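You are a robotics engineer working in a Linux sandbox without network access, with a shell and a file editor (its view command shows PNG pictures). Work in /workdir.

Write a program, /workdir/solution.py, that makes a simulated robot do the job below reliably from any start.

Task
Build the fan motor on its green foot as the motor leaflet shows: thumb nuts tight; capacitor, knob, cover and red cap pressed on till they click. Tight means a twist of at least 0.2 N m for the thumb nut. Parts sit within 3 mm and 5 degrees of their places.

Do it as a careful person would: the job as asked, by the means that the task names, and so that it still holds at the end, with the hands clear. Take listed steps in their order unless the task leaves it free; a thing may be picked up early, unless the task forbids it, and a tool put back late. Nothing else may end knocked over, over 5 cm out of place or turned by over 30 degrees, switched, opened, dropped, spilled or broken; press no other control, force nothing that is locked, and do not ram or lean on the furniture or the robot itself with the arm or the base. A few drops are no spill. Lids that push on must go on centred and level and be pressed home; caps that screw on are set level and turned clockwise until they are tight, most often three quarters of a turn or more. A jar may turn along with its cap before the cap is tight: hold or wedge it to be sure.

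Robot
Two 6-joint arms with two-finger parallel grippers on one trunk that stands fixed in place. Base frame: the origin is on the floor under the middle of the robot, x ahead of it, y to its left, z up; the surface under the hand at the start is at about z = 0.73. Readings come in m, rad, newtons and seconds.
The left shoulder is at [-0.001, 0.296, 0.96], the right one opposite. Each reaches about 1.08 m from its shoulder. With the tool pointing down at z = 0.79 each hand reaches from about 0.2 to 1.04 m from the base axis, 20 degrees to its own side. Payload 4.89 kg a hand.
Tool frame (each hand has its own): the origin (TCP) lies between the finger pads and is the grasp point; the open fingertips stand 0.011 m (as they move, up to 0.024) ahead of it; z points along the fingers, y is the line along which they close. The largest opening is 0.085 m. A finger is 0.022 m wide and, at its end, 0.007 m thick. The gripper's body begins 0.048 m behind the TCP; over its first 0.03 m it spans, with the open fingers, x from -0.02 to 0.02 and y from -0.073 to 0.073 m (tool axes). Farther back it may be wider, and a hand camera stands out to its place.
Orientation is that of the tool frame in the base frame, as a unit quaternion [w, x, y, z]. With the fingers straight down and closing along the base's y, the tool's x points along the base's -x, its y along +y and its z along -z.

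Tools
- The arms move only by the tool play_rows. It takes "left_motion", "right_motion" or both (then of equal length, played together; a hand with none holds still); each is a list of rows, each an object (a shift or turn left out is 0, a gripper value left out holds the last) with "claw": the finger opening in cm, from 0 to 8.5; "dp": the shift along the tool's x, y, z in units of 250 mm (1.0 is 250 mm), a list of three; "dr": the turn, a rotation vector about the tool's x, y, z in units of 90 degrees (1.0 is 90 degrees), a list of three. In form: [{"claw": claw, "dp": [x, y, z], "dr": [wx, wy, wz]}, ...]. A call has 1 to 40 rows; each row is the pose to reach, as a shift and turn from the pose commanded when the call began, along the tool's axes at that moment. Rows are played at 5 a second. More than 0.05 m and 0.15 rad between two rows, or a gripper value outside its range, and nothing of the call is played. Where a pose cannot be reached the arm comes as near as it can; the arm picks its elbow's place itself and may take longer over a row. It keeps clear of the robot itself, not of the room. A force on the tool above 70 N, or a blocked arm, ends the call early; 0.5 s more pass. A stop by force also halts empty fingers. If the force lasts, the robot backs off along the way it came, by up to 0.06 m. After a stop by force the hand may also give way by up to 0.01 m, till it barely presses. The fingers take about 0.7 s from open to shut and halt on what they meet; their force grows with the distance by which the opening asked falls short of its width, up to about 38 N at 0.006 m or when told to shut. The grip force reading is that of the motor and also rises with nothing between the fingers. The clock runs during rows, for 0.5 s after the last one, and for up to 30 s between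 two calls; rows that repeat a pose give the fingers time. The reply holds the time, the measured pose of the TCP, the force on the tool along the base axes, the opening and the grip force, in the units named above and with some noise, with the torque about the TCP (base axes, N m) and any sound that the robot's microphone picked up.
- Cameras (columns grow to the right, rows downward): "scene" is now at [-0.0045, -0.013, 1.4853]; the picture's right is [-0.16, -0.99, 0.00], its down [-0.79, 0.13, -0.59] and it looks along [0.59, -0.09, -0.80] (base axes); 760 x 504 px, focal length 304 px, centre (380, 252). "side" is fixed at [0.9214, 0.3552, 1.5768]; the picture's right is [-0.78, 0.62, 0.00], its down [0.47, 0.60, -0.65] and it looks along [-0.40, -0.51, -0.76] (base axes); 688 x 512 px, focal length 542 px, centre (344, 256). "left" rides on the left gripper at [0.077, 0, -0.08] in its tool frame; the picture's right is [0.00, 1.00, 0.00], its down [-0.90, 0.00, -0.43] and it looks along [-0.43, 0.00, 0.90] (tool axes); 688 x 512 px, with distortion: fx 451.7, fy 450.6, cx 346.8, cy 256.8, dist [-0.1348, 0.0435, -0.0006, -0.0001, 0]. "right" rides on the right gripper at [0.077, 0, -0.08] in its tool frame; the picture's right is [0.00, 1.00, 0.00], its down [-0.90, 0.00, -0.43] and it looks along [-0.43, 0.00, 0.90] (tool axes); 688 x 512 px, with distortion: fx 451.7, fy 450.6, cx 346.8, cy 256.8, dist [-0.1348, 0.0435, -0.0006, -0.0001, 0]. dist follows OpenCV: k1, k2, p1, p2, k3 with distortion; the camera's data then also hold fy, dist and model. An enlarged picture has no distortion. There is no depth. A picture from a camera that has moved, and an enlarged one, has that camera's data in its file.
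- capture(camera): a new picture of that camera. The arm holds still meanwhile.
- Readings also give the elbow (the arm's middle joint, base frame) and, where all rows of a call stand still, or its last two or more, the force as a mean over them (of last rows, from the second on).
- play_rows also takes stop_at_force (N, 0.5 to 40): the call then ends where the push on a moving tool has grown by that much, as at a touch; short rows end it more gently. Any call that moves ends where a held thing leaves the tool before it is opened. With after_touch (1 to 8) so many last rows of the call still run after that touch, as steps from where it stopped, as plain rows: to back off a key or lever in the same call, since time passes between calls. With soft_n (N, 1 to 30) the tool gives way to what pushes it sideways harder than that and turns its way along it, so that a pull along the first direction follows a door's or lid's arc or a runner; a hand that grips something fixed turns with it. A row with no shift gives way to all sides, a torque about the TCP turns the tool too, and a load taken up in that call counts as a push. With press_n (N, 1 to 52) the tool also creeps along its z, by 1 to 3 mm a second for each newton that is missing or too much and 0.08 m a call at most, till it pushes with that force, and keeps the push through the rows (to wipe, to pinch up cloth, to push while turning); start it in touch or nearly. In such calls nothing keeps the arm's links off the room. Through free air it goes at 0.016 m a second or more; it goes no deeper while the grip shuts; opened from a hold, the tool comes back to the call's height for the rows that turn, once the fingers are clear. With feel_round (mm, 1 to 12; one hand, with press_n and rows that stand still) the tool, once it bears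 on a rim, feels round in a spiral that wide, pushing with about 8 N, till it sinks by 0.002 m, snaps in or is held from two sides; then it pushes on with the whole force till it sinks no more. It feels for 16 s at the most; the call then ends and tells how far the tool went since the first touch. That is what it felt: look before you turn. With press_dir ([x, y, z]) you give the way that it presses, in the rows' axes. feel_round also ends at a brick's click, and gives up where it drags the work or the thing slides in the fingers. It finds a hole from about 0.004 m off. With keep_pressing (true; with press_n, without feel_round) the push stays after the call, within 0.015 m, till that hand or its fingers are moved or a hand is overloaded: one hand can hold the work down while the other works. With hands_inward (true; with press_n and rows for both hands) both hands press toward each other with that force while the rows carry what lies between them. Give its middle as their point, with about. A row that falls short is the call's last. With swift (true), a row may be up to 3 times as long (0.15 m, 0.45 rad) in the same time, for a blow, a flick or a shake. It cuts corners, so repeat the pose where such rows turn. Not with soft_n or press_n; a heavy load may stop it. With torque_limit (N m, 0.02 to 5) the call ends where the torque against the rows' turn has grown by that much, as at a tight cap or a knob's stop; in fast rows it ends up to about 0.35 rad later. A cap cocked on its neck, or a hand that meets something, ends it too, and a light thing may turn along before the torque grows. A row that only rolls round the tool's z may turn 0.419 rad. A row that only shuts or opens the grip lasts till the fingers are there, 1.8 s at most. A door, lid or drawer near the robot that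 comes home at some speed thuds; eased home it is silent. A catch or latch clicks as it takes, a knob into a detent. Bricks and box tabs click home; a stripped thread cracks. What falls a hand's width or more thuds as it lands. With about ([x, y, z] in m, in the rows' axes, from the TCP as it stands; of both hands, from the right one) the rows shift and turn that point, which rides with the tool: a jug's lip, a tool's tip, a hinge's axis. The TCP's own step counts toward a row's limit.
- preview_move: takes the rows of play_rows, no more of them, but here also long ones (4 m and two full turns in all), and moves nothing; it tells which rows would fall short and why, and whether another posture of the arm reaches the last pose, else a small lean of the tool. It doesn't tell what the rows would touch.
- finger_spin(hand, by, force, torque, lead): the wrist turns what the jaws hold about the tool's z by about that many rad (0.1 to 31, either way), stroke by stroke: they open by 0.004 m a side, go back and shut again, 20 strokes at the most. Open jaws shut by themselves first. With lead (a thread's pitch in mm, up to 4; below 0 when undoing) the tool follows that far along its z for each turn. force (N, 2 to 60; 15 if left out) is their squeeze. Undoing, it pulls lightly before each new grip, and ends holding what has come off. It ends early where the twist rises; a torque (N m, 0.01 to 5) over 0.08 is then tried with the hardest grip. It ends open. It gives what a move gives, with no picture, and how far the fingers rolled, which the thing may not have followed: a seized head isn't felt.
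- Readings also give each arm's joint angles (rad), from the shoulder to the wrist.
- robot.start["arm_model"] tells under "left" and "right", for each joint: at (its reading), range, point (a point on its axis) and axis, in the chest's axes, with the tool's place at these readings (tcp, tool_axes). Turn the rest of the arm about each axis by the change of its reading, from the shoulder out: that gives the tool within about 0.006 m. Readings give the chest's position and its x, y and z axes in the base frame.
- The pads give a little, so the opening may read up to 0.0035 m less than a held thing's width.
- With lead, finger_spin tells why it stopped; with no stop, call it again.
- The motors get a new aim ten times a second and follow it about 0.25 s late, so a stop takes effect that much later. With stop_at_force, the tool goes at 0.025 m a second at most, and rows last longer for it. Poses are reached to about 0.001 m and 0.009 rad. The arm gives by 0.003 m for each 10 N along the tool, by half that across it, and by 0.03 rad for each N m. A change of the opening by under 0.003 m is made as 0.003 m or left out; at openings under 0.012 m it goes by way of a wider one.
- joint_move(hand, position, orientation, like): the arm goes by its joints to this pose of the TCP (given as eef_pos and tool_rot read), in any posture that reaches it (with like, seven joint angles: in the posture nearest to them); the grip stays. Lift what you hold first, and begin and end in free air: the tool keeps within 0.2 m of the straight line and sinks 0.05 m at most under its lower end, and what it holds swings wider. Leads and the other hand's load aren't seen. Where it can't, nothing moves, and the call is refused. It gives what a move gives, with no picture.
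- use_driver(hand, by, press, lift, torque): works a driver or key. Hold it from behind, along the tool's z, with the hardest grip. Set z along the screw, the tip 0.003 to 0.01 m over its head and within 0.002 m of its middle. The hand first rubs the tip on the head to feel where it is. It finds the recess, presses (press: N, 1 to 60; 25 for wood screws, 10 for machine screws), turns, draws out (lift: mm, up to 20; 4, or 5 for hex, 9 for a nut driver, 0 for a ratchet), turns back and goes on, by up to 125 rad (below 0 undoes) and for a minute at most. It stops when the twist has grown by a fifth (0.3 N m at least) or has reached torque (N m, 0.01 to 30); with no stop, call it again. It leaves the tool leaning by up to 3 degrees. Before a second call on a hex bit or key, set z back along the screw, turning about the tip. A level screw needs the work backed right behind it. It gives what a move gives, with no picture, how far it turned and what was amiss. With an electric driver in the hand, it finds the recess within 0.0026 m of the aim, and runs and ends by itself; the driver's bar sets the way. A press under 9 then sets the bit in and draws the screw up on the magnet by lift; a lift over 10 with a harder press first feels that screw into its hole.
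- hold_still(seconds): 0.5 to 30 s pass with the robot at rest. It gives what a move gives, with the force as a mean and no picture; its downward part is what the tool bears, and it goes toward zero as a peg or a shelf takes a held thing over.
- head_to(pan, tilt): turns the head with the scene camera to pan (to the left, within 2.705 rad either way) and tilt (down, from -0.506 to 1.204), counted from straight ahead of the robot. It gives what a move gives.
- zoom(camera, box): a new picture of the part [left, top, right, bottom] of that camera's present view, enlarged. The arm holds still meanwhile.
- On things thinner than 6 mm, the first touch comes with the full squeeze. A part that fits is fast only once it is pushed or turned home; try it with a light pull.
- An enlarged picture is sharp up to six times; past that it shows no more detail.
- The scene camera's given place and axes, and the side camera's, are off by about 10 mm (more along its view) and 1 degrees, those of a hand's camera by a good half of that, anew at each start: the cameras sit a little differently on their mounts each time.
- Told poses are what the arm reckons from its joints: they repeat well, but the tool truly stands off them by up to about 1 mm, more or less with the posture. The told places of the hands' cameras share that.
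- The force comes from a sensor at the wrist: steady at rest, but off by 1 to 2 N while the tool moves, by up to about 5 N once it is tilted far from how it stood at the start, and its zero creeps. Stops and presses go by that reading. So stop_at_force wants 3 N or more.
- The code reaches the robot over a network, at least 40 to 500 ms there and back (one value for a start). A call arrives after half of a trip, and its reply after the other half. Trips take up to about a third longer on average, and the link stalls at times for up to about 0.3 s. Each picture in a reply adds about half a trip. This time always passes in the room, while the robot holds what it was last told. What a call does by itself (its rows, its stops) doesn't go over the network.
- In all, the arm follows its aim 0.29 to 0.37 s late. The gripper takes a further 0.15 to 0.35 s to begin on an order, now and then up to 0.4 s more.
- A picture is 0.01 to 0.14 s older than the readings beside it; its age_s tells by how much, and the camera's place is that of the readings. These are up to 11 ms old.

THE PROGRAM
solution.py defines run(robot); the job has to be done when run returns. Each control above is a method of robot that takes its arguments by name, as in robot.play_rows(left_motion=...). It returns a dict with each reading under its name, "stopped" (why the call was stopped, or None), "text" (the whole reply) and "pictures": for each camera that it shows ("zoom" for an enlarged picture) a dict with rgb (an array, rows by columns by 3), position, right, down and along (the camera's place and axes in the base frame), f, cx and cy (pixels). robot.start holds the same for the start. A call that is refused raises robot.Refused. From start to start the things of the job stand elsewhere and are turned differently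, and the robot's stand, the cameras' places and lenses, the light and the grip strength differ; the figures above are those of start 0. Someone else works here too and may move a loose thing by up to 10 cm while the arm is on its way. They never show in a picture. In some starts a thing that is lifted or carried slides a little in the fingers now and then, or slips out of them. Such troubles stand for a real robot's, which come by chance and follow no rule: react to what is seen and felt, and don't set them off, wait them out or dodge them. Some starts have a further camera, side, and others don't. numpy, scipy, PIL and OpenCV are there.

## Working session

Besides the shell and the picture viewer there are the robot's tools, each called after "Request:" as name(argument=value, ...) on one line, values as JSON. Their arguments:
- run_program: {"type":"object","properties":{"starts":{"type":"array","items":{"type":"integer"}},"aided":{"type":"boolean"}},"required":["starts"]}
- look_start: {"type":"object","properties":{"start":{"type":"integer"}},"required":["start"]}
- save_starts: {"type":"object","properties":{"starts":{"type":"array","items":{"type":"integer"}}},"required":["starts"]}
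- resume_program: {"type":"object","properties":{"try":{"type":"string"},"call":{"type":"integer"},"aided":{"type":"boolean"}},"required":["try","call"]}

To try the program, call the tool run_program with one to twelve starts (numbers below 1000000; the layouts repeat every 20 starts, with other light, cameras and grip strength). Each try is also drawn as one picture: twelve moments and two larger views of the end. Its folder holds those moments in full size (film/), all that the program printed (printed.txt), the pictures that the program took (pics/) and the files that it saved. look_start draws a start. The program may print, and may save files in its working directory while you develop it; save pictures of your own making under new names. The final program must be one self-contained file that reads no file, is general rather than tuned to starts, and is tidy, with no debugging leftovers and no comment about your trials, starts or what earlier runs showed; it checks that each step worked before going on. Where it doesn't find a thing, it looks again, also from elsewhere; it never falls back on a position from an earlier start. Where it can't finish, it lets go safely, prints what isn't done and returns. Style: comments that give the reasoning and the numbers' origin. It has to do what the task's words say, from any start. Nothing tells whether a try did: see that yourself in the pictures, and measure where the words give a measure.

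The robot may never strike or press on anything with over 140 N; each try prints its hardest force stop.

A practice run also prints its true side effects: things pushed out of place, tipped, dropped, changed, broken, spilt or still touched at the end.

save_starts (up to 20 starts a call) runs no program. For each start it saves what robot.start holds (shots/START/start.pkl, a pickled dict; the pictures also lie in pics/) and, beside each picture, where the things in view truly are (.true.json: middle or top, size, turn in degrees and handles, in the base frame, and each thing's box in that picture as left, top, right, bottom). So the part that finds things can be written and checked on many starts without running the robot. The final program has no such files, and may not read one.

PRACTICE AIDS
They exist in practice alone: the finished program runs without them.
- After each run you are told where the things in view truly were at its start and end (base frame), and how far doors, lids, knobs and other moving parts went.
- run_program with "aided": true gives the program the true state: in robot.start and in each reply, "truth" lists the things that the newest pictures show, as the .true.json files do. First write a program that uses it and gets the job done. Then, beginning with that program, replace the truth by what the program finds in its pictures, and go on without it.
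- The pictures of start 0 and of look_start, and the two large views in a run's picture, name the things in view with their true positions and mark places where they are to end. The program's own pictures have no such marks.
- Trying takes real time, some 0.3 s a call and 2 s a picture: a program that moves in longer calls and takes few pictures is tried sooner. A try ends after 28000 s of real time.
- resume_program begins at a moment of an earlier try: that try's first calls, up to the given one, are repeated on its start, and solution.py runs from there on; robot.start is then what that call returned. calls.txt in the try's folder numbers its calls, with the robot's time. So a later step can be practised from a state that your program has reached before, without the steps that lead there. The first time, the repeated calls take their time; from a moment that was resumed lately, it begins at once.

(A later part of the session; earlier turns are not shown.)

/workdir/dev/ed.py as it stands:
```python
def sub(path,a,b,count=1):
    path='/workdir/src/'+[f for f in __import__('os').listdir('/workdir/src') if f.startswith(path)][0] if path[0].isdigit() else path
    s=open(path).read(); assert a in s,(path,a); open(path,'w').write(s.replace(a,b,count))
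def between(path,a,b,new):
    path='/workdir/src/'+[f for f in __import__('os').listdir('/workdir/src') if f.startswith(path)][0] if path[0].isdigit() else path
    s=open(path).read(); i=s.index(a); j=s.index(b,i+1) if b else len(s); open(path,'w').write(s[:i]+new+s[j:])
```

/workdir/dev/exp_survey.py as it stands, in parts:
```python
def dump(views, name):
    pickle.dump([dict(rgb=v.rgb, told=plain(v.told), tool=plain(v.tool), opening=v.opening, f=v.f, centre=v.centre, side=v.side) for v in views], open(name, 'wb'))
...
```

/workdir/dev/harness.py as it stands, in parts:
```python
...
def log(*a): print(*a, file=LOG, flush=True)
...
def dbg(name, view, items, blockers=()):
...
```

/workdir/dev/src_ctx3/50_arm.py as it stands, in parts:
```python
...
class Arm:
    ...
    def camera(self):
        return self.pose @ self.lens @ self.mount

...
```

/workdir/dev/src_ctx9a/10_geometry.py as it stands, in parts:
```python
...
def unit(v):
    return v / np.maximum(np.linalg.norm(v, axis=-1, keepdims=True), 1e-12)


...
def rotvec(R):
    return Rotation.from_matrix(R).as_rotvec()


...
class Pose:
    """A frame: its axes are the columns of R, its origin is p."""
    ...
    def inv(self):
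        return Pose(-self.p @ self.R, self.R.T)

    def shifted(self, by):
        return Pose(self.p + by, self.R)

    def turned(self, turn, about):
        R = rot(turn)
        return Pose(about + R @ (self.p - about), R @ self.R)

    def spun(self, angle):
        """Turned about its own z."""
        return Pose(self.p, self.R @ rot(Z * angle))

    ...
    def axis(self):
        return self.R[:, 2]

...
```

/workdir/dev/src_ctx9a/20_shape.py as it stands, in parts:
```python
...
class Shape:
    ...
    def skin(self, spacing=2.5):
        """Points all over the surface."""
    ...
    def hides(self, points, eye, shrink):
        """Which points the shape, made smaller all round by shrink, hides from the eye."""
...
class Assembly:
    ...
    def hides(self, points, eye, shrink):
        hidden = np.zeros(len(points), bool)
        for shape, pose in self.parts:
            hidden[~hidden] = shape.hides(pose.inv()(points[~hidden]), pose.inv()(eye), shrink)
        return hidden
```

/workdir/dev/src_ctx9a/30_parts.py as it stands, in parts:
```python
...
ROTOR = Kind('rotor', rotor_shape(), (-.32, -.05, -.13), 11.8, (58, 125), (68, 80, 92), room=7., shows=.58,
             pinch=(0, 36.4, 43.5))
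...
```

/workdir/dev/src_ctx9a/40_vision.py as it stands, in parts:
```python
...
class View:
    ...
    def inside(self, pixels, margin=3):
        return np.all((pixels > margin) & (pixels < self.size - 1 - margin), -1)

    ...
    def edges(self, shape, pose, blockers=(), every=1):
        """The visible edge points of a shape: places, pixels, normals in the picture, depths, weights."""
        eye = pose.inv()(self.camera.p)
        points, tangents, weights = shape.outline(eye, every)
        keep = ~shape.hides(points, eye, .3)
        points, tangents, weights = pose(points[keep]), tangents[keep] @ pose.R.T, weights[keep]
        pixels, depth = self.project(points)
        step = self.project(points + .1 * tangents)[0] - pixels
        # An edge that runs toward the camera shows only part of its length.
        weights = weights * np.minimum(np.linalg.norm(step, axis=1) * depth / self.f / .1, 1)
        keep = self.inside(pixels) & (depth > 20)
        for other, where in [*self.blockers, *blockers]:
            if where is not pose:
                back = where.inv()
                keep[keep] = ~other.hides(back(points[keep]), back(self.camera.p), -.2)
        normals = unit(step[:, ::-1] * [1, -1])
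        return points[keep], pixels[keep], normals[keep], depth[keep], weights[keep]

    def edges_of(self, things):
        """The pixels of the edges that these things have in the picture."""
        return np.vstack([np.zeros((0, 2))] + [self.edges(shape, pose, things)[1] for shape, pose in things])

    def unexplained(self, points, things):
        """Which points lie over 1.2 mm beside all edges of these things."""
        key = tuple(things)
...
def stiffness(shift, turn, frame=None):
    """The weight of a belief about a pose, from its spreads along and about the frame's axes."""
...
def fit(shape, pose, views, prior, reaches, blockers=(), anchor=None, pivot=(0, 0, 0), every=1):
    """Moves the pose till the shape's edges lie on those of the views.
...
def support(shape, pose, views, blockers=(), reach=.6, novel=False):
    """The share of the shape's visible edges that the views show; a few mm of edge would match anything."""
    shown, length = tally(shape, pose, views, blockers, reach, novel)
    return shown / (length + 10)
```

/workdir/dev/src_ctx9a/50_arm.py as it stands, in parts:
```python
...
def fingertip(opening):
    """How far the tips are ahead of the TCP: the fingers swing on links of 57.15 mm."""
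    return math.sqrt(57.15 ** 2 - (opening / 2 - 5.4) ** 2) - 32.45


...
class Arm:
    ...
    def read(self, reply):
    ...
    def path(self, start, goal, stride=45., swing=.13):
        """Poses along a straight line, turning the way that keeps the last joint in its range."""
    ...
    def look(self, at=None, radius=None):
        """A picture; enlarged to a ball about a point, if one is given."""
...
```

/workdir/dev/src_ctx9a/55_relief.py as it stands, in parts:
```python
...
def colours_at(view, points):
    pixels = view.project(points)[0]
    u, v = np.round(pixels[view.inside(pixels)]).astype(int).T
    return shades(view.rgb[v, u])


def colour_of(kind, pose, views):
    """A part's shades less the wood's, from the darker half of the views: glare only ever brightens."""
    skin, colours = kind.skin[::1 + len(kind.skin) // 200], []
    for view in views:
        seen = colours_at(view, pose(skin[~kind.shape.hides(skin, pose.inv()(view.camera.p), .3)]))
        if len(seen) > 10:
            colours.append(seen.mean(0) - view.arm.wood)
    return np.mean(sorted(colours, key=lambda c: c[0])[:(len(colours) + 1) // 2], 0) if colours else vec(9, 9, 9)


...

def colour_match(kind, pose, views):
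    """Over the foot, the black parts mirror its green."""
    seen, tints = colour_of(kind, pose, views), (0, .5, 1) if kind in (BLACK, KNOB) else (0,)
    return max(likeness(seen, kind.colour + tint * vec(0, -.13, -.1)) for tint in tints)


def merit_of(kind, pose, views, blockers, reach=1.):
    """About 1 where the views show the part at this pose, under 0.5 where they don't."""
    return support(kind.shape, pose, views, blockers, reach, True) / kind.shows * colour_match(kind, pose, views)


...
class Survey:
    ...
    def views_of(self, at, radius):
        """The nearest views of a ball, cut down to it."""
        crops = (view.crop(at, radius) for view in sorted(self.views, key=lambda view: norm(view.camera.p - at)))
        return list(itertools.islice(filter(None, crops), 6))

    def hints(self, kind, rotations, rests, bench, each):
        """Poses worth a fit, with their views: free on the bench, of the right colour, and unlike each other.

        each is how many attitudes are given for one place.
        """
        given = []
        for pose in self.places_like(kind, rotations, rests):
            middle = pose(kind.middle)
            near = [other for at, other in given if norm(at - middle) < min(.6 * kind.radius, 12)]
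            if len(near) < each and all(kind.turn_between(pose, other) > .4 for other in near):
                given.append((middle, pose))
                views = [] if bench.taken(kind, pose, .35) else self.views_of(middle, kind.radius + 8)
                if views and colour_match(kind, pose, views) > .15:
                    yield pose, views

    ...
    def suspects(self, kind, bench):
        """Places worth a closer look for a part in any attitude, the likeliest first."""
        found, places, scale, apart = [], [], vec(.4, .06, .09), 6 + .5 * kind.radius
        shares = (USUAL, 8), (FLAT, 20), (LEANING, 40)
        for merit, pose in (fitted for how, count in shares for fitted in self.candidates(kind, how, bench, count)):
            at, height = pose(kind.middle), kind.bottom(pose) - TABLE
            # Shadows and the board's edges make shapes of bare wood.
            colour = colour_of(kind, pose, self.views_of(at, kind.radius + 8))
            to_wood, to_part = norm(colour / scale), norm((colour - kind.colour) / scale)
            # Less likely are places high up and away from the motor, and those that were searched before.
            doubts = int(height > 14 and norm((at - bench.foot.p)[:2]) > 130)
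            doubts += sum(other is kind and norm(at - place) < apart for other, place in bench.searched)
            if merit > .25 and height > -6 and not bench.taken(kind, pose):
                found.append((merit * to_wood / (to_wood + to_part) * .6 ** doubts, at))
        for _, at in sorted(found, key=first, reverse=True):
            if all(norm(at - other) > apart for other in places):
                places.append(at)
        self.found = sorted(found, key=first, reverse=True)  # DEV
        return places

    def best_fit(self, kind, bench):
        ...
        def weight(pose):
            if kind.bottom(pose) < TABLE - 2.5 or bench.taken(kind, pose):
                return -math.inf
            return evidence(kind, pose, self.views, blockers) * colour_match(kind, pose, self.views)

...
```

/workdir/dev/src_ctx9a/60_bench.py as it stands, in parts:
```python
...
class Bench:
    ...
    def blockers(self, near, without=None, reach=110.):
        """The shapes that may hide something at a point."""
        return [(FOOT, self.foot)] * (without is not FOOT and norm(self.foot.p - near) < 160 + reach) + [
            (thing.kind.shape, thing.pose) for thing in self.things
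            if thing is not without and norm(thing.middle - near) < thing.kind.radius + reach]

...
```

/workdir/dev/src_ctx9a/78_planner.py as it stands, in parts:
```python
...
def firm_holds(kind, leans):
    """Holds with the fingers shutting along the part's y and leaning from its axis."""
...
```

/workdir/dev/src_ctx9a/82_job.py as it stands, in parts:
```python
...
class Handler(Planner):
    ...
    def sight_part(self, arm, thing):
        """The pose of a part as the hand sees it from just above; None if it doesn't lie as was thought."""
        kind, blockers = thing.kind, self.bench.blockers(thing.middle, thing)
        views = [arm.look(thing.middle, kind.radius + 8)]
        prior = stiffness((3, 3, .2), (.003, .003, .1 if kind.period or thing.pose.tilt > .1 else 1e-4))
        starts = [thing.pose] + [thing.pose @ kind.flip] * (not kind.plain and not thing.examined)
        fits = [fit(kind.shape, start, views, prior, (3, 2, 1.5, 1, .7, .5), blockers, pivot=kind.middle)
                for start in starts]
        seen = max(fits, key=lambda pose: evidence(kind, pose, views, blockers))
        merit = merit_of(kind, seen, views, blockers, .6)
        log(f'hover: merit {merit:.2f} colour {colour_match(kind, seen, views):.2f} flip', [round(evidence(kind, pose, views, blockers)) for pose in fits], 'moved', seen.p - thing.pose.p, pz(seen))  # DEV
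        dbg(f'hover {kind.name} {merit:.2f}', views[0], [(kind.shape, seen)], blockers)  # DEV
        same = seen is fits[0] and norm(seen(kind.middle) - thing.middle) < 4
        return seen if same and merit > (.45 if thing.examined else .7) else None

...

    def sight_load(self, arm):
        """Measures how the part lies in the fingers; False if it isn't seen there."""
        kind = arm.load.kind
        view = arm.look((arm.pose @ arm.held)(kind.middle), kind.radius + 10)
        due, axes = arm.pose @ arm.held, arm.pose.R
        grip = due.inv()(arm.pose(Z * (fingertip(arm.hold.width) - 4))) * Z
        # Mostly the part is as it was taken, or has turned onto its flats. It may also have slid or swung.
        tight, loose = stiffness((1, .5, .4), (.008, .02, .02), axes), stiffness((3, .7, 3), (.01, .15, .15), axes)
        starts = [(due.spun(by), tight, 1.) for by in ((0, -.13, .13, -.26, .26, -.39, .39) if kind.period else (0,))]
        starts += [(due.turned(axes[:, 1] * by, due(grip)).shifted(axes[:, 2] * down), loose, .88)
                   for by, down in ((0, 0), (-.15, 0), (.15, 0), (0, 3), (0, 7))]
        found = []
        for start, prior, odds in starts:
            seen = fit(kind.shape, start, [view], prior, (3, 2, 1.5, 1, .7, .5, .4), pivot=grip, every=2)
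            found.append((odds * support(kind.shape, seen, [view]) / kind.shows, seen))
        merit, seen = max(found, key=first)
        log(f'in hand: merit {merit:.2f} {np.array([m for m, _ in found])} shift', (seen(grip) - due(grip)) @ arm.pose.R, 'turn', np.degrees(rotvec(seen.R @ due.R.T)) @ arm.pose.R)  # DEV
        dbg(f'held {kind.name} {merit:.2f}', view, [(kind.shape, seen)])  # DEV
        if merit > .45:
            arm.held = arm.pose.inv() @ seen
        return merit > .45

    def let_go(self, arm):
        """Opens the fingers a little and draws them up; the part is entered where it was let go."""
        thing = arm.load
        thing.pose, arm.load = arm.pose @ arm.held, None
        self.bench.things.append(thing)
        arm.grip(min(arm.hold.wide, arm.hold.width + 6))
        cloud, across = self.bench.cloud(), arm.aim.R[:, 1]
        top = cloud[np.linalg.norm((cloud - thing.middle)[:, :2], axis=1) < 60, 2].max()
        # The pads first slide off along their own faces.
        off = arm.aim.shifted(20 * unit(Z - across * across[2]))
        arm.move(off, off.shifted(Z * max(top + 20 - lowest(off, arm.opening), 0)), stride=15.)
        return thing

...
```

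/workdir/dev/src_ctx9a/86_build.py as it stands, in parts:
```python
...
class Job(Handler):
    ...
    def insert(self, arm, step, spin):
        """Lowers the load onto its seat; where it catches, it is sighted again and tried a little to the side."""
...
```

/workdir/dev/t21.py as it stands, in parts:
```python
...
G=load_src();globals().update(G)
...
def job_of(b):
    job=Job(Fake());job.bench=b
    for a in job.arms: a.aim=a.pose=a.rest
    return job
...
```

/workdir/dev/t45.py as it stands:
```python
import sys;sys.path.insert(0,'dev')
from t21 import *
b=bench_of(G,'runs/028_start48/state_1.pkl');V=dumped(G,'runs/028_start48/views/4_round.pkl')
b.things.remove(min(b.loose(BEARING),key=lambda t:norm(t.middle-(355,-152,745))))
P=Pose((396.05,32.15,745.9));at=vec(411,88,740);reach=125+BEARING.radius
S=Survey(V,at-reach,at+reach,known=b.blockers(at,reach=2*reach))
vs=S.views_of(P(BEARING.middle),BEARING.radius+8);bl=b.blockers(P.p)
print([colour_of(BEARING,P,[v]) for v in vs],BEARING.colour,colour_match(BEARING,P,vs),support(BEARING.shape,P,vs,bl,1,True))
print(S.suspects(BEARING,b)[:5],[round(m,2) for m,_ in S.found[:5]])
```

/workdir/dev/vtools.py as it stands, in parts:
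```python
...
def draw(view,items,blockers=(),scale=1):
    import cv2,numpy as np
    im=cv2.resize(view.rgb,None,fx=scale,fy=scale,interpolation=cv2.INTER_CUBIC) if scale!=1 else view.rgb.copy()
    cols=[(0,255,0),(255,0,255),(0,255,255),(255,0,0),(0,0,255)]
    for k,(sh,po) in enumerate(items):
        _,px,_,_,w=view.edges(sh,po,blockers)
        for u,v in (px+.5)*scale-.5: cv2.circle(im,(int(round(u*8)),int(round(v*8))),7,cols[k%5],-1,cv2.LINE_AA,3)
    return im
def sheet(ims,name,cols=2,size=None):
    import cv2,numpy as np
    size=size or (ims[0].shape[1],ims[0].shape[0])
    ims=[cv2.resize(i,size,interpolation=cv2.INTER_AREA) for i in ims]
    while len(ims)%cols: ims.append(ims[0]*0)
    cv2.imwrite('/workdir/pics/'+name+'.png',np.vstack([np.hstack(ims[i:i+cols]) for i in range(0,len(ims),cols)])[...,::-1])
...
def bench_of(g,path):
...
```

```bash
cd /workdir; for s in 71 47 41 50 77; do echo "=== $s"; dev/lg 28.$s | grep -B4 -A9 "^SETBACK" | grep -v "^dump\|^    put\|^    take\|^--\|^at grasp\|^foot" | cut -c1-150; done 2>&1 | head -150
```

```text
=== 71
examine stator 4 [403.9  156.46 750.65] [(-99, 0.26, '[414.34 127.79 803.51]', 90), (-99, 0.21, '[434.01 126.14 793.97]', 89), (-99, 0.15, '[418.29 19
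examine stator 4 [404.42  94.96 750.93] [(620, 1.03, '[404.85  95.11 751.  ]', 0), (620, 1.03, '[404.85  95.11 751.  ]', 0), (112, 0.65, '[404.87  95.
SETBACK the stator was not as it had been seen
PLAN build stator left lean -0 width 81.2 cost 0.15 tip 20.0 crowd 0.00 0.00 doubt 0.0
hover: merit 1.20 colour 0.99 flip [279] moved [0.   0.72 0.33] [404.86  95.82 730.33] lean [-0.01 -0.07] yaw 72.6
in hand: merit 1.16 [1.16 0.83 0.87 0.81 0.81 0.78 0.79 1.02 0.4  0.49 1.02 0.33] shift [ 0.36 -0.07 -0.23] turn [-0.02 -0.17 -0.11]
down [0. 0.]: height 0.16 off [-0.52  0.03] force [ 0.4  0.1 -4.2]
after: merit 1.17 rel. seat [-0.14 -0.06 -0.06] tilt 0.2
=== 47
examine sleeve 4 [ 699.63 -438.45  735.25] [(-51, 0.05, '[ 688.25 -449.37  748.28]', 83), (-54, 0.06, '[ 686.37 -450.64  744.49]', 70), (-55, 0.05, '[
examine sleeve 4 [ 783.78 -426.1   734.53] [(199, 0.98, '[ 783.69 -425.88  734.38]', 0), (199, 0.99, '[ 783.68 -425.95  734.4 ]', 0), (196, 0.98, '[ 7
SETBACK the sleeve was not as it had been seen
PLAN build sleeve right lean -0 width 19.6 cost 0.15 tip 5.5 crowd 0.00 0.25 doubt 0.0
hover: merit 1.11 colour 1.00 flip [77] moved [-0.58 -0.82 -0.01] [ 783.11 -426.7   729.99] lean [0. 0.] yaw -65.6
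in hand: merit 1.10 [1.1  0.97 0.97 0.97 0.97 0.33] shift [ 0.06 -0.04  0.03] turn [ 0.  -0.1  0. ]
mate: support 0.72 top moved [-0.83 -0.52  0.01] off [-0.83 -0.52 73.01]
down [0. 0.]: height -0.17 off [0.51 0.25] force [-0.8 -0.2  1.5]
hover: merit 0.34 colour 0.37 flip [92, 79] moved [ 0.03 -0.23  0.12] [ 339.04 -326.96  729.72] lean [-0. -0.] yaw 136.8
examine cover 4 [ 339.01 -326.73  740.  ] [(284, 1.01, '[ 339.01 -326.5   740.55]', 1), (283, 1.01, '[ 339.03 -326.53  740.52]', 0), (283, 1.01, '[ 33
SETBACK the cover was not as it had been seen
PLAN build cover left lean -0 width 32.6 cost 0.15 tip 13.0 crowd 0.00 0.04 doubt 0.0
hover: merit 0.83 colour 0.79 flip [100] moved [-0.5  -0.5   0.13] [ 338.5  -327.    729.73] lean [-0.  0.] yaw 136.9
in hand: merit 0.99 [0.99 0.48 0.75 0.17 0.16 0.12 0.1  0.91 0.91 0.48 0.48 0.51] shift [-1.46  0.18 -0.51] turn [-0.06 -1.41  0.11]
down [0. 0.]: height 4.47 off [0.23 0.64] force [0.7 0.6 1. ]
pressed 12: height 4.27 clicks 2 [0.8 0.2 1.3]
=== 41
hover: merit 1.11 colour 1.00 flip [167, 75] moved [0.1  0.67 0.15] [ 231.28 -330.04  742.7 ] lean [-82.76  35.32] yaw -113.1
SETBACK the capacitor is not in the fingers
examine capacitor 4 [ 274.19 -131.66  757.38] [(-21, 0.02, '[ 253.15 -134.39  787.02]', 99), (-25, 0.01, '[ 253.84 -115.23  757.81]', 27), (-26, 0.01,
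examine capacitor 4 [ 185.96 -162.84  742.51] [(415, 0.96, '[ 186.09 -162.73  742.31]', 90), (415, 0.96, '[ 186.09 -162.73  742.31]', 90), (415, 0.96,
PLAN stage capacitor left lean 90 width 52.2 cost 0.81 tip 26.1 crowd 0.50 0.00 doubt 0.0
hover: merit 0.88 colour 0.99 flip [110] moved [0.1  1.42 0.14] [ 182.94 -187.2   742.69] lean [-89.33  11.  ] yaw -97.0
=== 50
AIM off right [ 3.21 -2.73 -3.61] [4. 6. 0.]
hover: merit 1.11 colour 0.99 flip [75] moved [ 0.03 -0.   -0.01] [ 789.67 -369.78  729.99] lean [-0. -0.] yaw -0.0
SETBACK the sleeve is not in the fingers
examine sleeve 4 [610.29  89.67 882.08] [(-7, 0.13, '[622.93  76.06 869.56]', 66), (-8, 0.17, '[598.52  79.24 867.22]', 72), (-11, 0.16, '[598.67  78.
examine sleeve 4 [679.3  200.3  755.08] [(-9, 0.36, '[679.   199.55 755.9 ]', 4), (-9, 0.36, '[679.   199.55 755.9 ]', 4), (-21, 0.31, '[681.02 198.39
examine sleeve 4 [651.11 196.79 750.75] [(-6, 0.36, '[646.53 187.75 743.41]', 98), (-14, 0.33, '[649.3  199.89 743.48]', 98), (-14, 0.33, '[651.02 207
examine sleeve 4 [647.63 183.22 765.52] [(-2, 0.35, '[652.53 180.15 761.66]', 72), (-9, 0.33, '[654.39 177.08 753.  ]', 77), (-12, 0.33, '[647.09 186.
examine thumb nut 4 [ 576.87 -222.01  746.99] [(-59, 0.09, '[ 589.48 -237.93  741.72]', 72), (-62, 0.09, '[ 590.89 -217.63  741.32]', 103), (-63, 0.08
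examine thumb nut 4 [ 537.67 -180.8   746.91] [(241, 1.18, '[ 537.75 -181.05  747.05]', 0), (238, 1.17, '[ 537.76 -181.05  747.05]', 0), (237, 1.17, '
SETBACK the thumb nut was not as it had been seen
PLAN build thumb nut right lean -0 width 24.5 cost 0.00 tip 6.0 crowd 0.49 0.07 doubt 0.0
hover: merit 0.84 colour 0.99 flip [53] moved [-0.08  0.36  0.02] [ 537.67 -180.69  740.06] lean [0.   0.01] yaw -139.8
in hand: merit 1.09 [1.09 0.97 0.97 0.99 0.96 0.31] shift [-0.14 -0.13 -0.23] turn [ 0.   -1.07  0.01]
stud: support 0.60 moved [ 0.36  0.02 -0.  ]
down [0. 0.]: height 5.85 off [-0.02  0.31] force [-0.8 -0.3  0.8]
AIM off left [-3.31 -1.97 -0.5 ] [ 2. -6.  6.]
hover: merit 1.10 colour 1.00 flip [70, 22] moved [ 1.23 -0.53 -0.02] [ 411.27 -266.5   729.98] lean [0.01 0.01] yaw 0.0
SETBACK the thumb nut is not in the fingers
examine thumb nut 4 [ 483.39 -166.32  746.88] [(-28, 0.27, '[ 476.77 -180.97  762.45]', 97), (-31, 0.29, '[ 469.3  -178.43  749.  ]', 111), (-32, 0.24
examine thumb nut 4 [ 460.41 -205.6   744.38] [(174, 1.08, '[ 456.77 -210.1   742.75]', 90), (173, 1.08, '[ 456.77 -210.1   742.76]', 90), (111, 0.82,
PLAN stage thumb nut left lean 90 width 14.0 cost 1.11 tip 7.0 crowd 0.32 0.00 doubt 0.0
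hover: merit 1.05 colour 0.99 flip [41] moved [ 1.28 -0.62  0.01] [ 453.2  -215.77  742.36] lean [-63.68  63.61] yaw -135.0
=== 77
hover: merit 1.01 colour 0.97 flip [398, 237] moved [-0.61 -0.53 -0.1 ] [423.44 168.42 729.9 ] lean [ 0.13 -0.08] yaw 62.8
SETBACK the black end shield is not in the fingers
examine black end shield 4 [480.82 135.85 855.45] [(-99, 0.05, '[449.3  112.76 914.99]', 91), (-99, 0.07, '[493.33 165.41 911.42]', 112), (-99, 0.06, 
examine black end shield 4 [447.83 155.18 741.08] [(1137, 0.95, '[447.22 154.88 741.86]', 0), (1127, 0.95, '[447.19 154.9  741.81]', 0), (1127, 0.95, 
PLAN build black end shield left lean -0 width 40.9 cost 0.00 tip 3.0 crowd 0.00 0.00 doubt 0.0
hover: merit 1.12 colour 1.00 flip [451] moved [0.43 0.83 0.13] [447.64 155.71 730.13] lean [ 0.02 -0.19] yaw -128.1
hover: merit 1.05 colour 1.00 flip [225] moved [-0.56 -0.81  0.19] [390.74 309.37 730.19] lean [ 0.03 -0.06] yaw 86.5
SETBACK the stator is not in the fingers
AIM off left [3.   0.44 0.72] [ 0.  2. -6.]
examine stator 4 [427.34 261.74 782.88] [(-99, 0.23, '[459.53 295.79 819.62]', 89), (-99, 0.13, '[465.51 249.03 829.26]', 94), (-99, 0.21, '[452.05 29
examine stator 4 [373.71 311.25 749.86] [(565, 0.99, '[373.09 311.54 750.68]', 0), (565, 0.99, '[373.09 311.54 750.68]', 0), (107, 0.65, '[373.14 311.
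PLAN build stator right lean -0 width 81.2 cost 0.15 tip 20.0 crowd 0.00 0.00 doubt 0.0
examine silver end shield 4 [496.84 303.74 751.  ] [(-99, 0.04, '[477.77 324.04 799.08]', 107), (-99, 0.09, '[528.29 274.98 811.49]', 97), (-99, 0.06,
examine silver end shield 4 [477.77 251.03 750.07] [(988, 0.75, '[476.86 251.11 750.88]', 1), (988, 0.75, '[476.86 251.11 750.88]', 1), (987, 0.75, '[
SETBACK the silver end shield was not as it had been seen
PLAN build silver end shield left lean -0 width 25.8 cost 0.00 tip 33.5 crowd 0.00 0.04 doubt 0.0
hover: merit 1.05 colour 1.00 flip [564] moved [0.6  0.66 0.08] [477.47 251.77 730.08] lean [ 0.04 -0.14] yaw 7.3
SETBACK the silver end shield is not in the fingers
examine silver end shield 4 [561.33  89.57 898.54] [(831, 0.73, '[549.63 110.99 824.51]', 17), (795, 0.71, '[549.71 111.07 824.46]', 17), (782, 0.71, 
PLAN stage silver end shield left lean -0 width 25.8 cost 0.00 tip 33.5 crowd 0.09 0.00 doubt 0.0
hover: merit 1.03 colour 0.99 flip [332] moved [-0.02  0.92  0.74] [552.41 106.56 805.14] lean [-14.64  -7.72] yaw 90.0
in hand: merit 1.06 [1.06 0.7  0.69 0.67 0.59 0.67 0.57 0.93 0.93 0.93 0.93 0.93] shift [ 0.09 -0.04 -0.49] turn [ 0.46 -0.03 -0.41]
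hover: merit 1.09 colour 0.99 flip [106] moved [-0.29 -0.67  0.2 ] [429.37 179.1  729.8 ] lean [-0.01 -0.02] yaw 149.9
SETBACK the cover is not in the fingers
examine cover 4 [429.48 178.82 740.01] [(264, 0.89, '[438.83 170.67 741.13]', 0), (264, 0.89, '[438.83 170.67 741.13]', 0), (264, 0.89, '[438.83 170.6
PLAN build cover right lean -0 width 32.6 cost 0.15 tip 13.0 crowd 0.00 0.05 doubt 0.0
hover: merit 1.09 colour 0.99 flip [105] moved [0.24 0.03 0.22] [439.07 170.7  729.82] lean [-0.01 -0.02] yaw 149.0
in hand: merit 1.11 [1.11 0.63 0.53 0.18 0.16 0.1  0.1  0.99 0.99 0.99 0.99 0.48] shift [-0.4  -0.03 -0.44] turn [-0.04 -0.69  0.07]
```

```bash
cd /workdir; grep -n "^ *19[1-5]\b" runs/028_start72/calls.txt | cut -c1-100; cat > solution.py <<'E'
import pickle
def run(robot):
    r=robot.zoom(camera='left',box=[0,0,688,512])
    s=robot.capture(camera='scene')
    h=robot.hold_still(seconds=1)
    pickle.dump((r['pictures'],s['pictures'],{k:v for k,v in h.items() if k!='pictures'}),open('look.pkl','wb'))
    print(h['left_eef_pos'],h['left_wrist_force'],h['left_torque'])
E
```

```text
191:191 343.1 s play_rows
192:192 343.3 s preview_move
193:193 349.2 s play_rows
194:194 351.5 s play_rows
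195:195 352.9 s play_rows
```

Request:
resume_program(try="runs/028_start72", call=193)

```text
start 72: the program ran to its end; ended at 351 s after 3 calls; force stops 0; side effects: motor rotor is still touched; picture: runs/029_start72/film.png
truly, at the start (base frame, m): black end shield middle [0.378, 0.036, 0.742], turned -98.0 degrees; ball bearing middle [0.324, -0.119, 0.735], turned -81.0 degrees; wound stator middle [0.325, 0.169, 0.751], turned 1.0 degrees; rotor middle [0.51, 0.089, 0.751], turned -98.0 degrees; shaft sleeve middle [0.463, -0.27, 0.745], turned 104.0 degrees; ball bearing middle [0.399, -0.38, 0.745], turned 17.0 degrees; silver end shield middle [0.487, 0.148, 0.751], turned 177.0 degrees; dust collar middle [0.323, -0.386, 0.734], turned 64.0 degrees; fan wheel middle [0.663, 0.186, 0.74], turned 72.0 degrees; terminal block middle [0.402, -0.124, 0.738], turned 60.0 degrees; thumb nut middle [0.543, -0.316, 0.747], turned -107.0 degrees; thumb nut middle [0.669, -0.323, 0.737], turned -57.0 degrees; thumb nut middle [0.402, -0.211, 0.737], turned -73.0 degrees; thumb nut middle [0.33, -0.302, 0.737], turned -161.0 degrees; shaft cap middle [0.586, -0.434, 0.746], turned -170.0 degrees; capacitor middle [0.546, -0.466, 0.749], turned 8.0 degrees
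truly, at the end (base frame, m): black end shield middle [0.51, -0.06, 0.768], turned -180.0 degrees; ball bearing middle [0.511, -0.06, 0.766], turned -51.0 degrees; wound stator middle [0.511, -0.06, 0.789], turned -90.0 degrees; rotor middle [0.514, -0.064, 0.895], turned 23.0 degrees; shaft sleeve middle [0.463, -0.27, 0.745], turned 104.0 degrees; ball bearing middle [0.399, -0.38, 0.745], turned 17.0 degrees; silver end shield middle [0.487, 0.148, 0.751], turned 177.0 degrees; dust collar middle [0.323, -0.386, 0.734], turned 64.0 degrees; fan wheel middle [0.663, 0.186, 0.74], turned 72.0 degrees; terminal block middle [0.402, -0.124, 0.738], turned 60.0 degrees; thumb nut middle [0.543, -0.316, 0.747], turned -107.0 degrees; thumb nut middle [0.669, -0.323, 0.737], turned -57.0 degrees; thumb nut middle [0.402, -0.211, 0.737], turned -73.0 degrees; thumb nut middle [0.33, -0.302, 0.737], turned -161.0 degrees; shaft cap middle [0.586, -0.434, 0.746], turned -170.0 degrees; capacitor middle [0.546, -0.466, 0.749], turned 8.0 degrees
[0.5022, -0.0569, 0.9275] [-0.7, 1.2, -4.4] [-0.17, -0.13, 0.04]
```

```bash
cd /workdir; python - <<'E'
import pickle,cv2,numpy as np
a,s,h=pickle.load(open('runs/029_start72/look.pkl','rb'))
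f=cv2.imread(sorted(__import__('glob').glob('runs/029_start72/film/*'))[-1])
A=a['zoom']['rgb'][...,::-1];f=cv2.resize(f,(int(f.shape[1]*512/f.shape[0]),512))
cv2.imwrite('pics/t.png',np.hstack([A,f]))
E
```

```text
Traceback (most recent call last):
  File "<stdin>", line 5, in <module>
ValueError: all the input array dimensions except for the concatenation axis must match exactly, but along dimension 0, the array at index 0 has size 510 and the array at index 1 has size 512
```

View /workdir/pics/t.png

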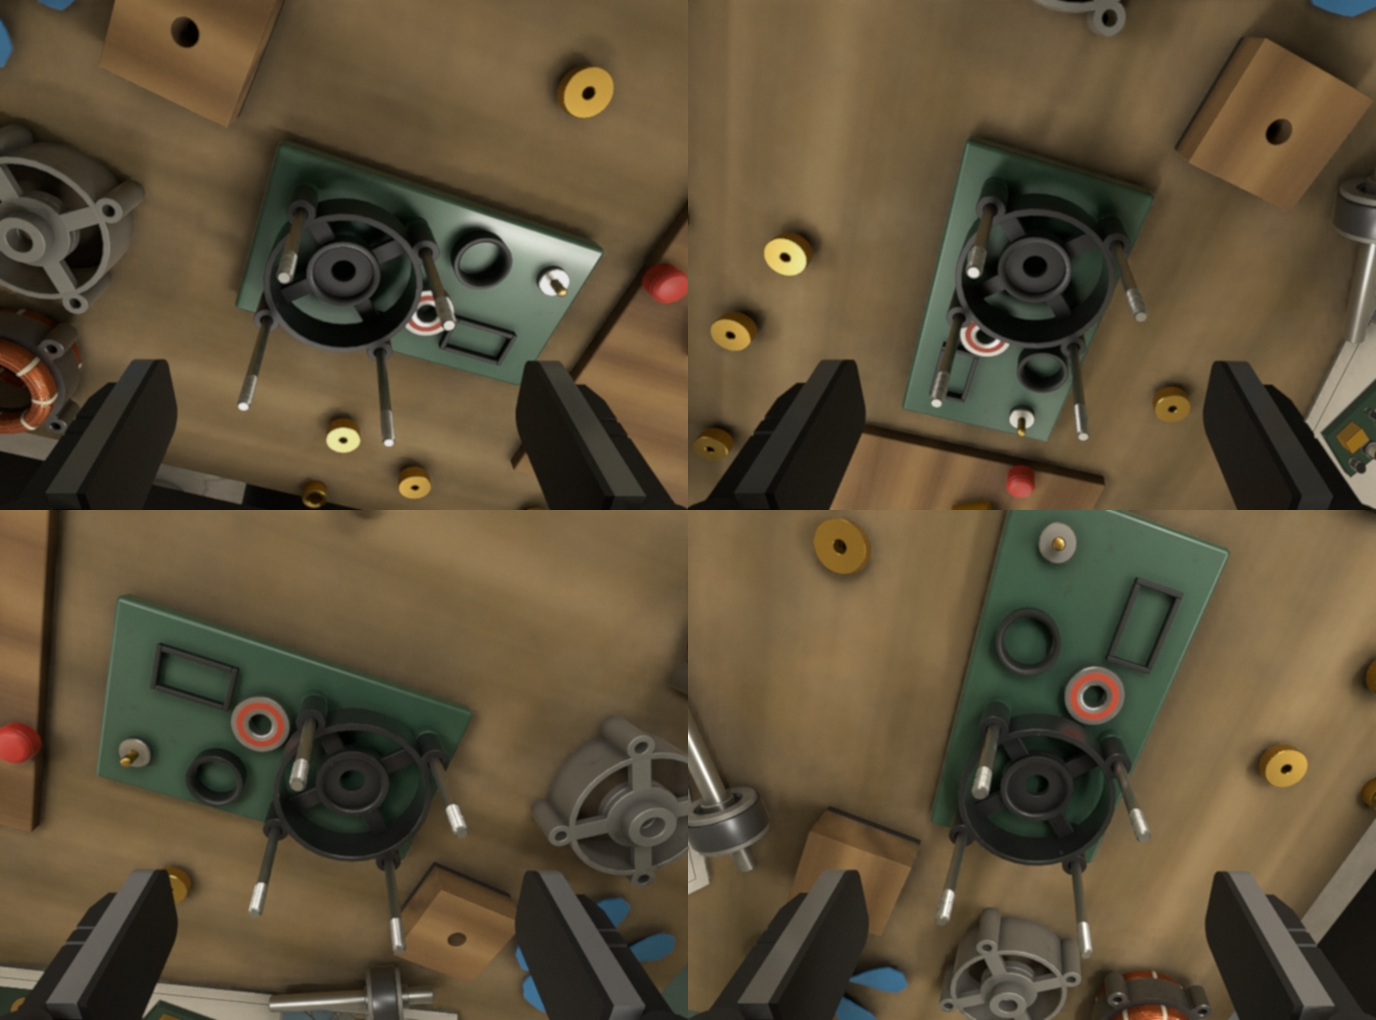

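```bash
cd /workdir; python - <<'E'
import pickle,cv2,numpy as np
a,s,h=pickle.load(open('runs/029_start72/look.pkl','rb'))
f=cv2.imread(sorted(__import__('glob').glob('runs/029_start72/film/*'))[-1])
A=a['zoom']['rgb'][...,::-1];f=cv2.resize(f,(int(f.shape[1]*510/f.shape[0]),510))
cv2.imwrite('pics/t.png',np.hstack([A,f]))
E
```

```text
(no output)
```

View /workdir/pics/t.png

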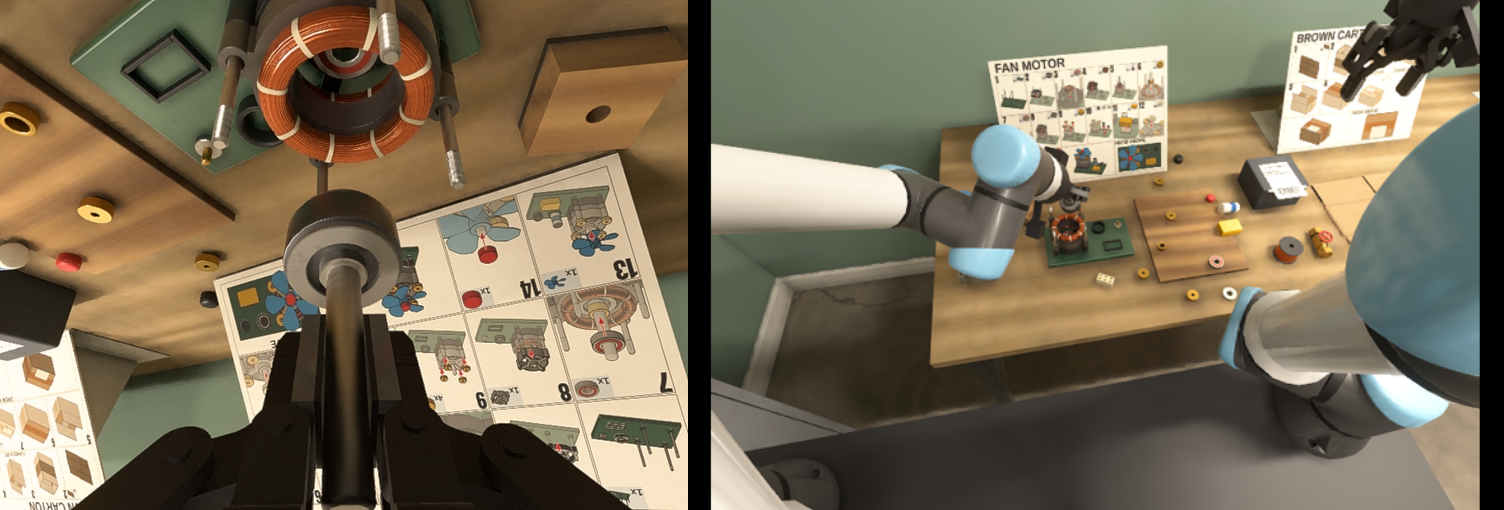

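```bash
cd /workdir; cat src/10_geometry.py | sed -n 1,119p
```

```text
import collections
import contextlib
import functools
import heapq
import itertools
import math

import cv2
import numpy as np
from scipy.sparse import coo_matrix
from scipy.sparse.csgraph import connected_components
from scipy.spatial import Delaunay, cKDTree
from scipy.spatial.transform import Rotation

# Lengths are in mm, angles in rad and forces in N; readings are converted as they come in.
X, Y, Z = np.eye(3)
PI = math.pi


# ---------------------------------------------------------------------------------------------
# Geometry
# ---------------------------------------------------------------------------------------------

def vec(*values):
    return np.array(values, float)


def first(pair):
    return pair[0]


def norm(v):
    return float(np.linalg.norm(v))


def unit(v):
    return v / np.maximum(np.linalg.norm(v, axis=-1, keepdims=True), 1e-12)


def rot(v):
    """The rotation matrix of a rotation vector."""
    return cv2.Rodrigues(np.asarray(v, float))[0]


def rotvec(R):
    return Rotation.from_matrix(R).as_rotvec()


def heading(angle):
    return vec(math.cos(angle), math.sin(angle), 0)


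def turns(n):
    """n angles evenly round the circle."""
    return np.arange(n) * 2 * PI / n


def wrap(angle, period=2 * PI):
    return (angle + period / 2) % period - period / 2


def angle_between(a, b):
    return math.atan2(norm(np.cross(a, b)), float(a @ b))


def shortest_turn(a, b):
    """The rotation vector that turns direction a into direction b by the shortest way."""
    axis = np.cross(a, b)
    return unit(axis if norm(axis) > 1e-9 else np.cross(a, vec(1, .3, .1))) * angle_between(a, b)


class Pose:
    """A frame: its axes are the columns of R, its origin is p."""

    def __init__(self, p=(0, 0, 0), R=None):
        self.p = np.array(p, float)
        self.R = np.eye(3) if R is None else R

    def __matmul__(self, other):
        return Pose(self(other.p), self.R @ other.R)

    def __call__(self, points):
        return np.asarray(points, float) @ self.R.T + self.p

    def inv(self):
        return Pose(-self.p @ self.R, self.R.T)

    def shifted(self, by):
        return Pose(self.p + by, self.R)

    def turned(self, turn, about):
        R = rot(turn)
        return Pose(about + R @ (self.p - about), R @ self.R)

    def spun(self, angle):
        """Turned about its own z."""
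        return Pose(self.p, self.R @ rot(Z * angle))

    def backed(self, by):
        """Drawn back along its own z."""
        return self.shifted(-by * self.axis)

    @property
    def axis(self):
        return self.R[:, 2]

    @property
    def tilt(self):
        return angle_between(self.axis, Z)

    @property
    def yaw(self):
        """The turn about the vertical that is left when the tilt is taken out."""
        R = rot(shortest_turn(self.axis, Z)) @ self.R
        return math.atan2(R[1, 0], R[0, 0])


def upright(p, yaw=0.):
    return Pose(p, rot(Z * yaw))
```

```bash
cd /workdir; python - <<'E'
import sys;sys.path.insert(0,'dev')
from ed import *
sub('40','''        keep = self.inside(pixels) & (depth > 20)
        for other, where in [*self.blockers, *blockers]:
            if where is not pose:
                back = where.inv()
                keep[keep] = ~other.hides(back(points[keep]), back(self.camera.p), -.2)
        normals = unit(step[:, ::-1] * [1, -1])
        return points[keep], pixels[keep], normals[keep], depth[keep], weights[keep]
''','''        keep = self.inside(pixels) & (depth > 20)
        keep[keep] = self.unhidden(points[keep], pose, blockers)
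        normals = unit(step[:, ::-1] * [1, -1])
        return points[keep], pixels[keep], normals[keep], depth[keep], weights[keep]

    def unhidden(self, points, pose, blockers):
        """Which points of the thing at this pose neither the fingers nor other things hide."""
        keep = np.ones(len(points), bool)
        for other, where in [*self.blockers, *blockers]:
            if where is not pose:
                back = where.inv()
                keep[keep] = ~other.hides(back(points[keep]), back(self.camera.p), -.2)
        return keep
''')
sub('55','def colour_of(kind, pose, views):','def colour_of(kind, pose, views, blockers):')
sub('55','''        seen = colours_at(view, pose(skin[~kind.shape.hides(skin, pose.inv()(view.camera.p), .3)]))
''','''        facing = pose(skin[~kind.shape.hides(skin, pose.inv()(view.camera.p), .3)])
        seen = colours_at(view, facing[view.unhidden(facing, pose, blockers)])
''')
sub('55','def colour_match(kind, pose, views):','def colour_match(kind, pose, views, blockers):')
sub('55','colour_of(kind, pose, views), (0, .5, 1)','colour_of(kind, pose, views, blockers), (0, .5, 1)')
sub('55','''    return support(kind.shape, pose, views, blockers, reach, True) / kind.shows * colour_match(kind, pose, views)
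''','''    share = support(kind.shape, pose, views, blockers, reach, True)
    return share / kind.shows * colour_match(kind, pose, views, blockers)
''')
sub('55','colour_match(kind, pose, views) > .15','colour_match(kind, pose, views, bench.blockers(middle, reach=40.)) > .15')
sub('55','self.views_of(at, kind.radius + 8))\n','self.views_of(at, kind.radius + 8), bench.blockers(at))\n')
sub('55','colour_match(kind, pose, self.views)','colour_match(kind, pose, self.views, blockers)')
sub('82','colour_match(kind, seen, views)','colour_match(kind, seen, views, blockers)')

between('82','    def sight_load(self, arm):','    def let_go','''    def sight_load(self, arm):
        """Measures how the part lies in the fingers; False if it isn't seen there."""
        kind, due, axes = arm.load.kind, arm.pose @ arm.held, arm.pose.R
        view = arm.look() if kind is ROTOR else arm.look(due(kind.middle), kind.radius + 10)
        due = arm.pose @ arm.held
        grip = due.inv()(arm.pose(Z * (fingertip(arm.hold.width) - 4))) * Z
        tight, loose = stiffness((1, .5, .4), (.008, .02, .02), axes), stiffness((3, .7, 3), (.01, .15, .15), axes)

        def fitted(start, prior, odds, reaches=()):
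            seen = fit(kind.shape, start, [view], prior, (*reaches, 3, 2, 1.5, 1, .7, .5, .4), pivot=grip, every=2)
            return odds * support(kind.shape, seen, [view]) / kind.shows, seen

        def slid(swing, slide):
            return due.shifted(due.axis * slide * np.sign(-due.axis[2] - .5)).turned(axes[:, 1] * swing, due(grip))

        # Mostly the part is as it was taken, or has turned onto its flats. It may also have slid or swung.
        spins = (0, -.13, .13, -.26, .26, -.39, .39) if kind.period else (0,)
        found = [fitted(due.spun(by), tight, 1.) for by in spins]
        found += [fitted(slid(*by), loose, .88) for by in ((0, 0), (-.15, 0), (.15, 0), (0, 3), (0, 7))]
        if kind is ROTOR and max(found, key=first)[0] < .8:
            # The rotor's core pulls on a long lever, and can swing it by a quarter turn.
            found += [fitted(slid(*by), loose, .85, (6, 4))
                      for by in itertools.product(np.linspace(-1.6, 1.6, 21), (0, 9, 18, 27))]
        merit, seen = max(found, key=first)
        log(f'in hand: merit {merit:.2f} {np.array([m for m, _ in found[:12]])} shift', (seen(grip) - due(grip)) @ arm.pose.R, 'turn', np.degrees(rotvec(seen.R @ due.R.T)) @ arm.pose.R)  # DEV
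        dbg(f'held {kind.name} {merit:.2f}', view, [(kind.shape, seen)])  # DEV
        self.found = found  # DEV
        if merit > .45:
            arm.held = arm.pose.inv() @ seen
        return merit > .45

''')
E
cat > dev/t46.py <<'E'
# wide sighting of the swung rotor
import sys,types;sys.path.insert(0,'dev')
from t21 import *
G['log']=print;G['dbg']=lambda *a:None
a,s,h=pickle.load(open('runs/029_start72/look.pkl','rb'));st=pickle.load(open('runs/028_start72/state_3.pkl','rb'))
b=bench_of(G,'runs/028_start72/state_3.pkl');job=job_of(b);arm=job.arms[0]
m,aim,bias,wood,lp,lR,f=st['arms'][0];arm.mount=Pose(*m);arm.bias=bias;arm.wood=wood;arm.lens=Pose(lp,lR);arm.focal=f
arm.read(h);arm.robot=types.SimpleNamespace(zoom=lambda **k:{'pictures':a})
arm.load=b.loose(ROTOR)[0]
arm.hold=min(firm_holds(ROTOR,(.62,)),key=lambda h:h.cost+(h.pose.axis[0]<0))
print(math.degrees(math.atan2(-arm.hold.pose.axis[0],-arm.hold.pose.axis[2])))
arm.held=arm.hold.pose.inv();print((arm.pose@arm.held).p,(arm.pose@arm.held).tilt)
T=time.time();job.sight_load(arm);print(time.time()-T)
for m,P in sorted(job.found,key=first,reverse=True)[:8]: print(round(m,2),P(ROTOR.middle),round(math.degrees(P.tilt),1))
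v=arm.look();sheet([draw(v,[(ROTOR.shape,arm.pose@arm.held)])],'t',1)
E
python dev/t46.py; sed -i 's/colour_of(BEARING,P,\[v\])/colour_of(BEARING,P,[v],bl)/;s/colour_match(BEARING,P,vs)/colour_match(BEARING,P,vs,bl)/' dev/t45.py; time python dev/t45.py
```

```text
-35.52338329811104
[509.6 -61.2 835.4] 0.0008563047180084834
in hand: merit 1.07 [0.2 0.2 1.1 0.2 0.2 0.2] shift [ 0.5 -0.   2.3] turn [ -0.1 -21.1  -1.7]
0.14499258995056152
1.07 [514.5 -64.3 896.6] 21.1
0.24 [509.1 -60.5 890.5] 0.7
0.23 [510.9 -61.9 899.1] 0.4
0.22 [511.1 -62.1 899.1] 0.9
0.2 [510.7 -61.9 893.2] 3.2
0.16 [507.4 -59.5 899.8] 8.1
[array([-0.2, -0.1, -0.1], dtype=float32), array([-0.2, -0. , -0.1], dtype=float32), array([-0.1, -0.1, -0.2], dtype=float32), array([ 0.1, -0. , -0.2], dtype=float32)] [-0.1  0.  -0.1] 0.9719394445505233 0.48471178890748023
[array([395.5,  32.6, 751.4]), array([390.9,  34.8, 767.9])] [np.float64(0.43), np.float64(0.31), np.float64(0.17)]
real	0m15.349s
user	0m15.411s
sys	0m0.172s
```

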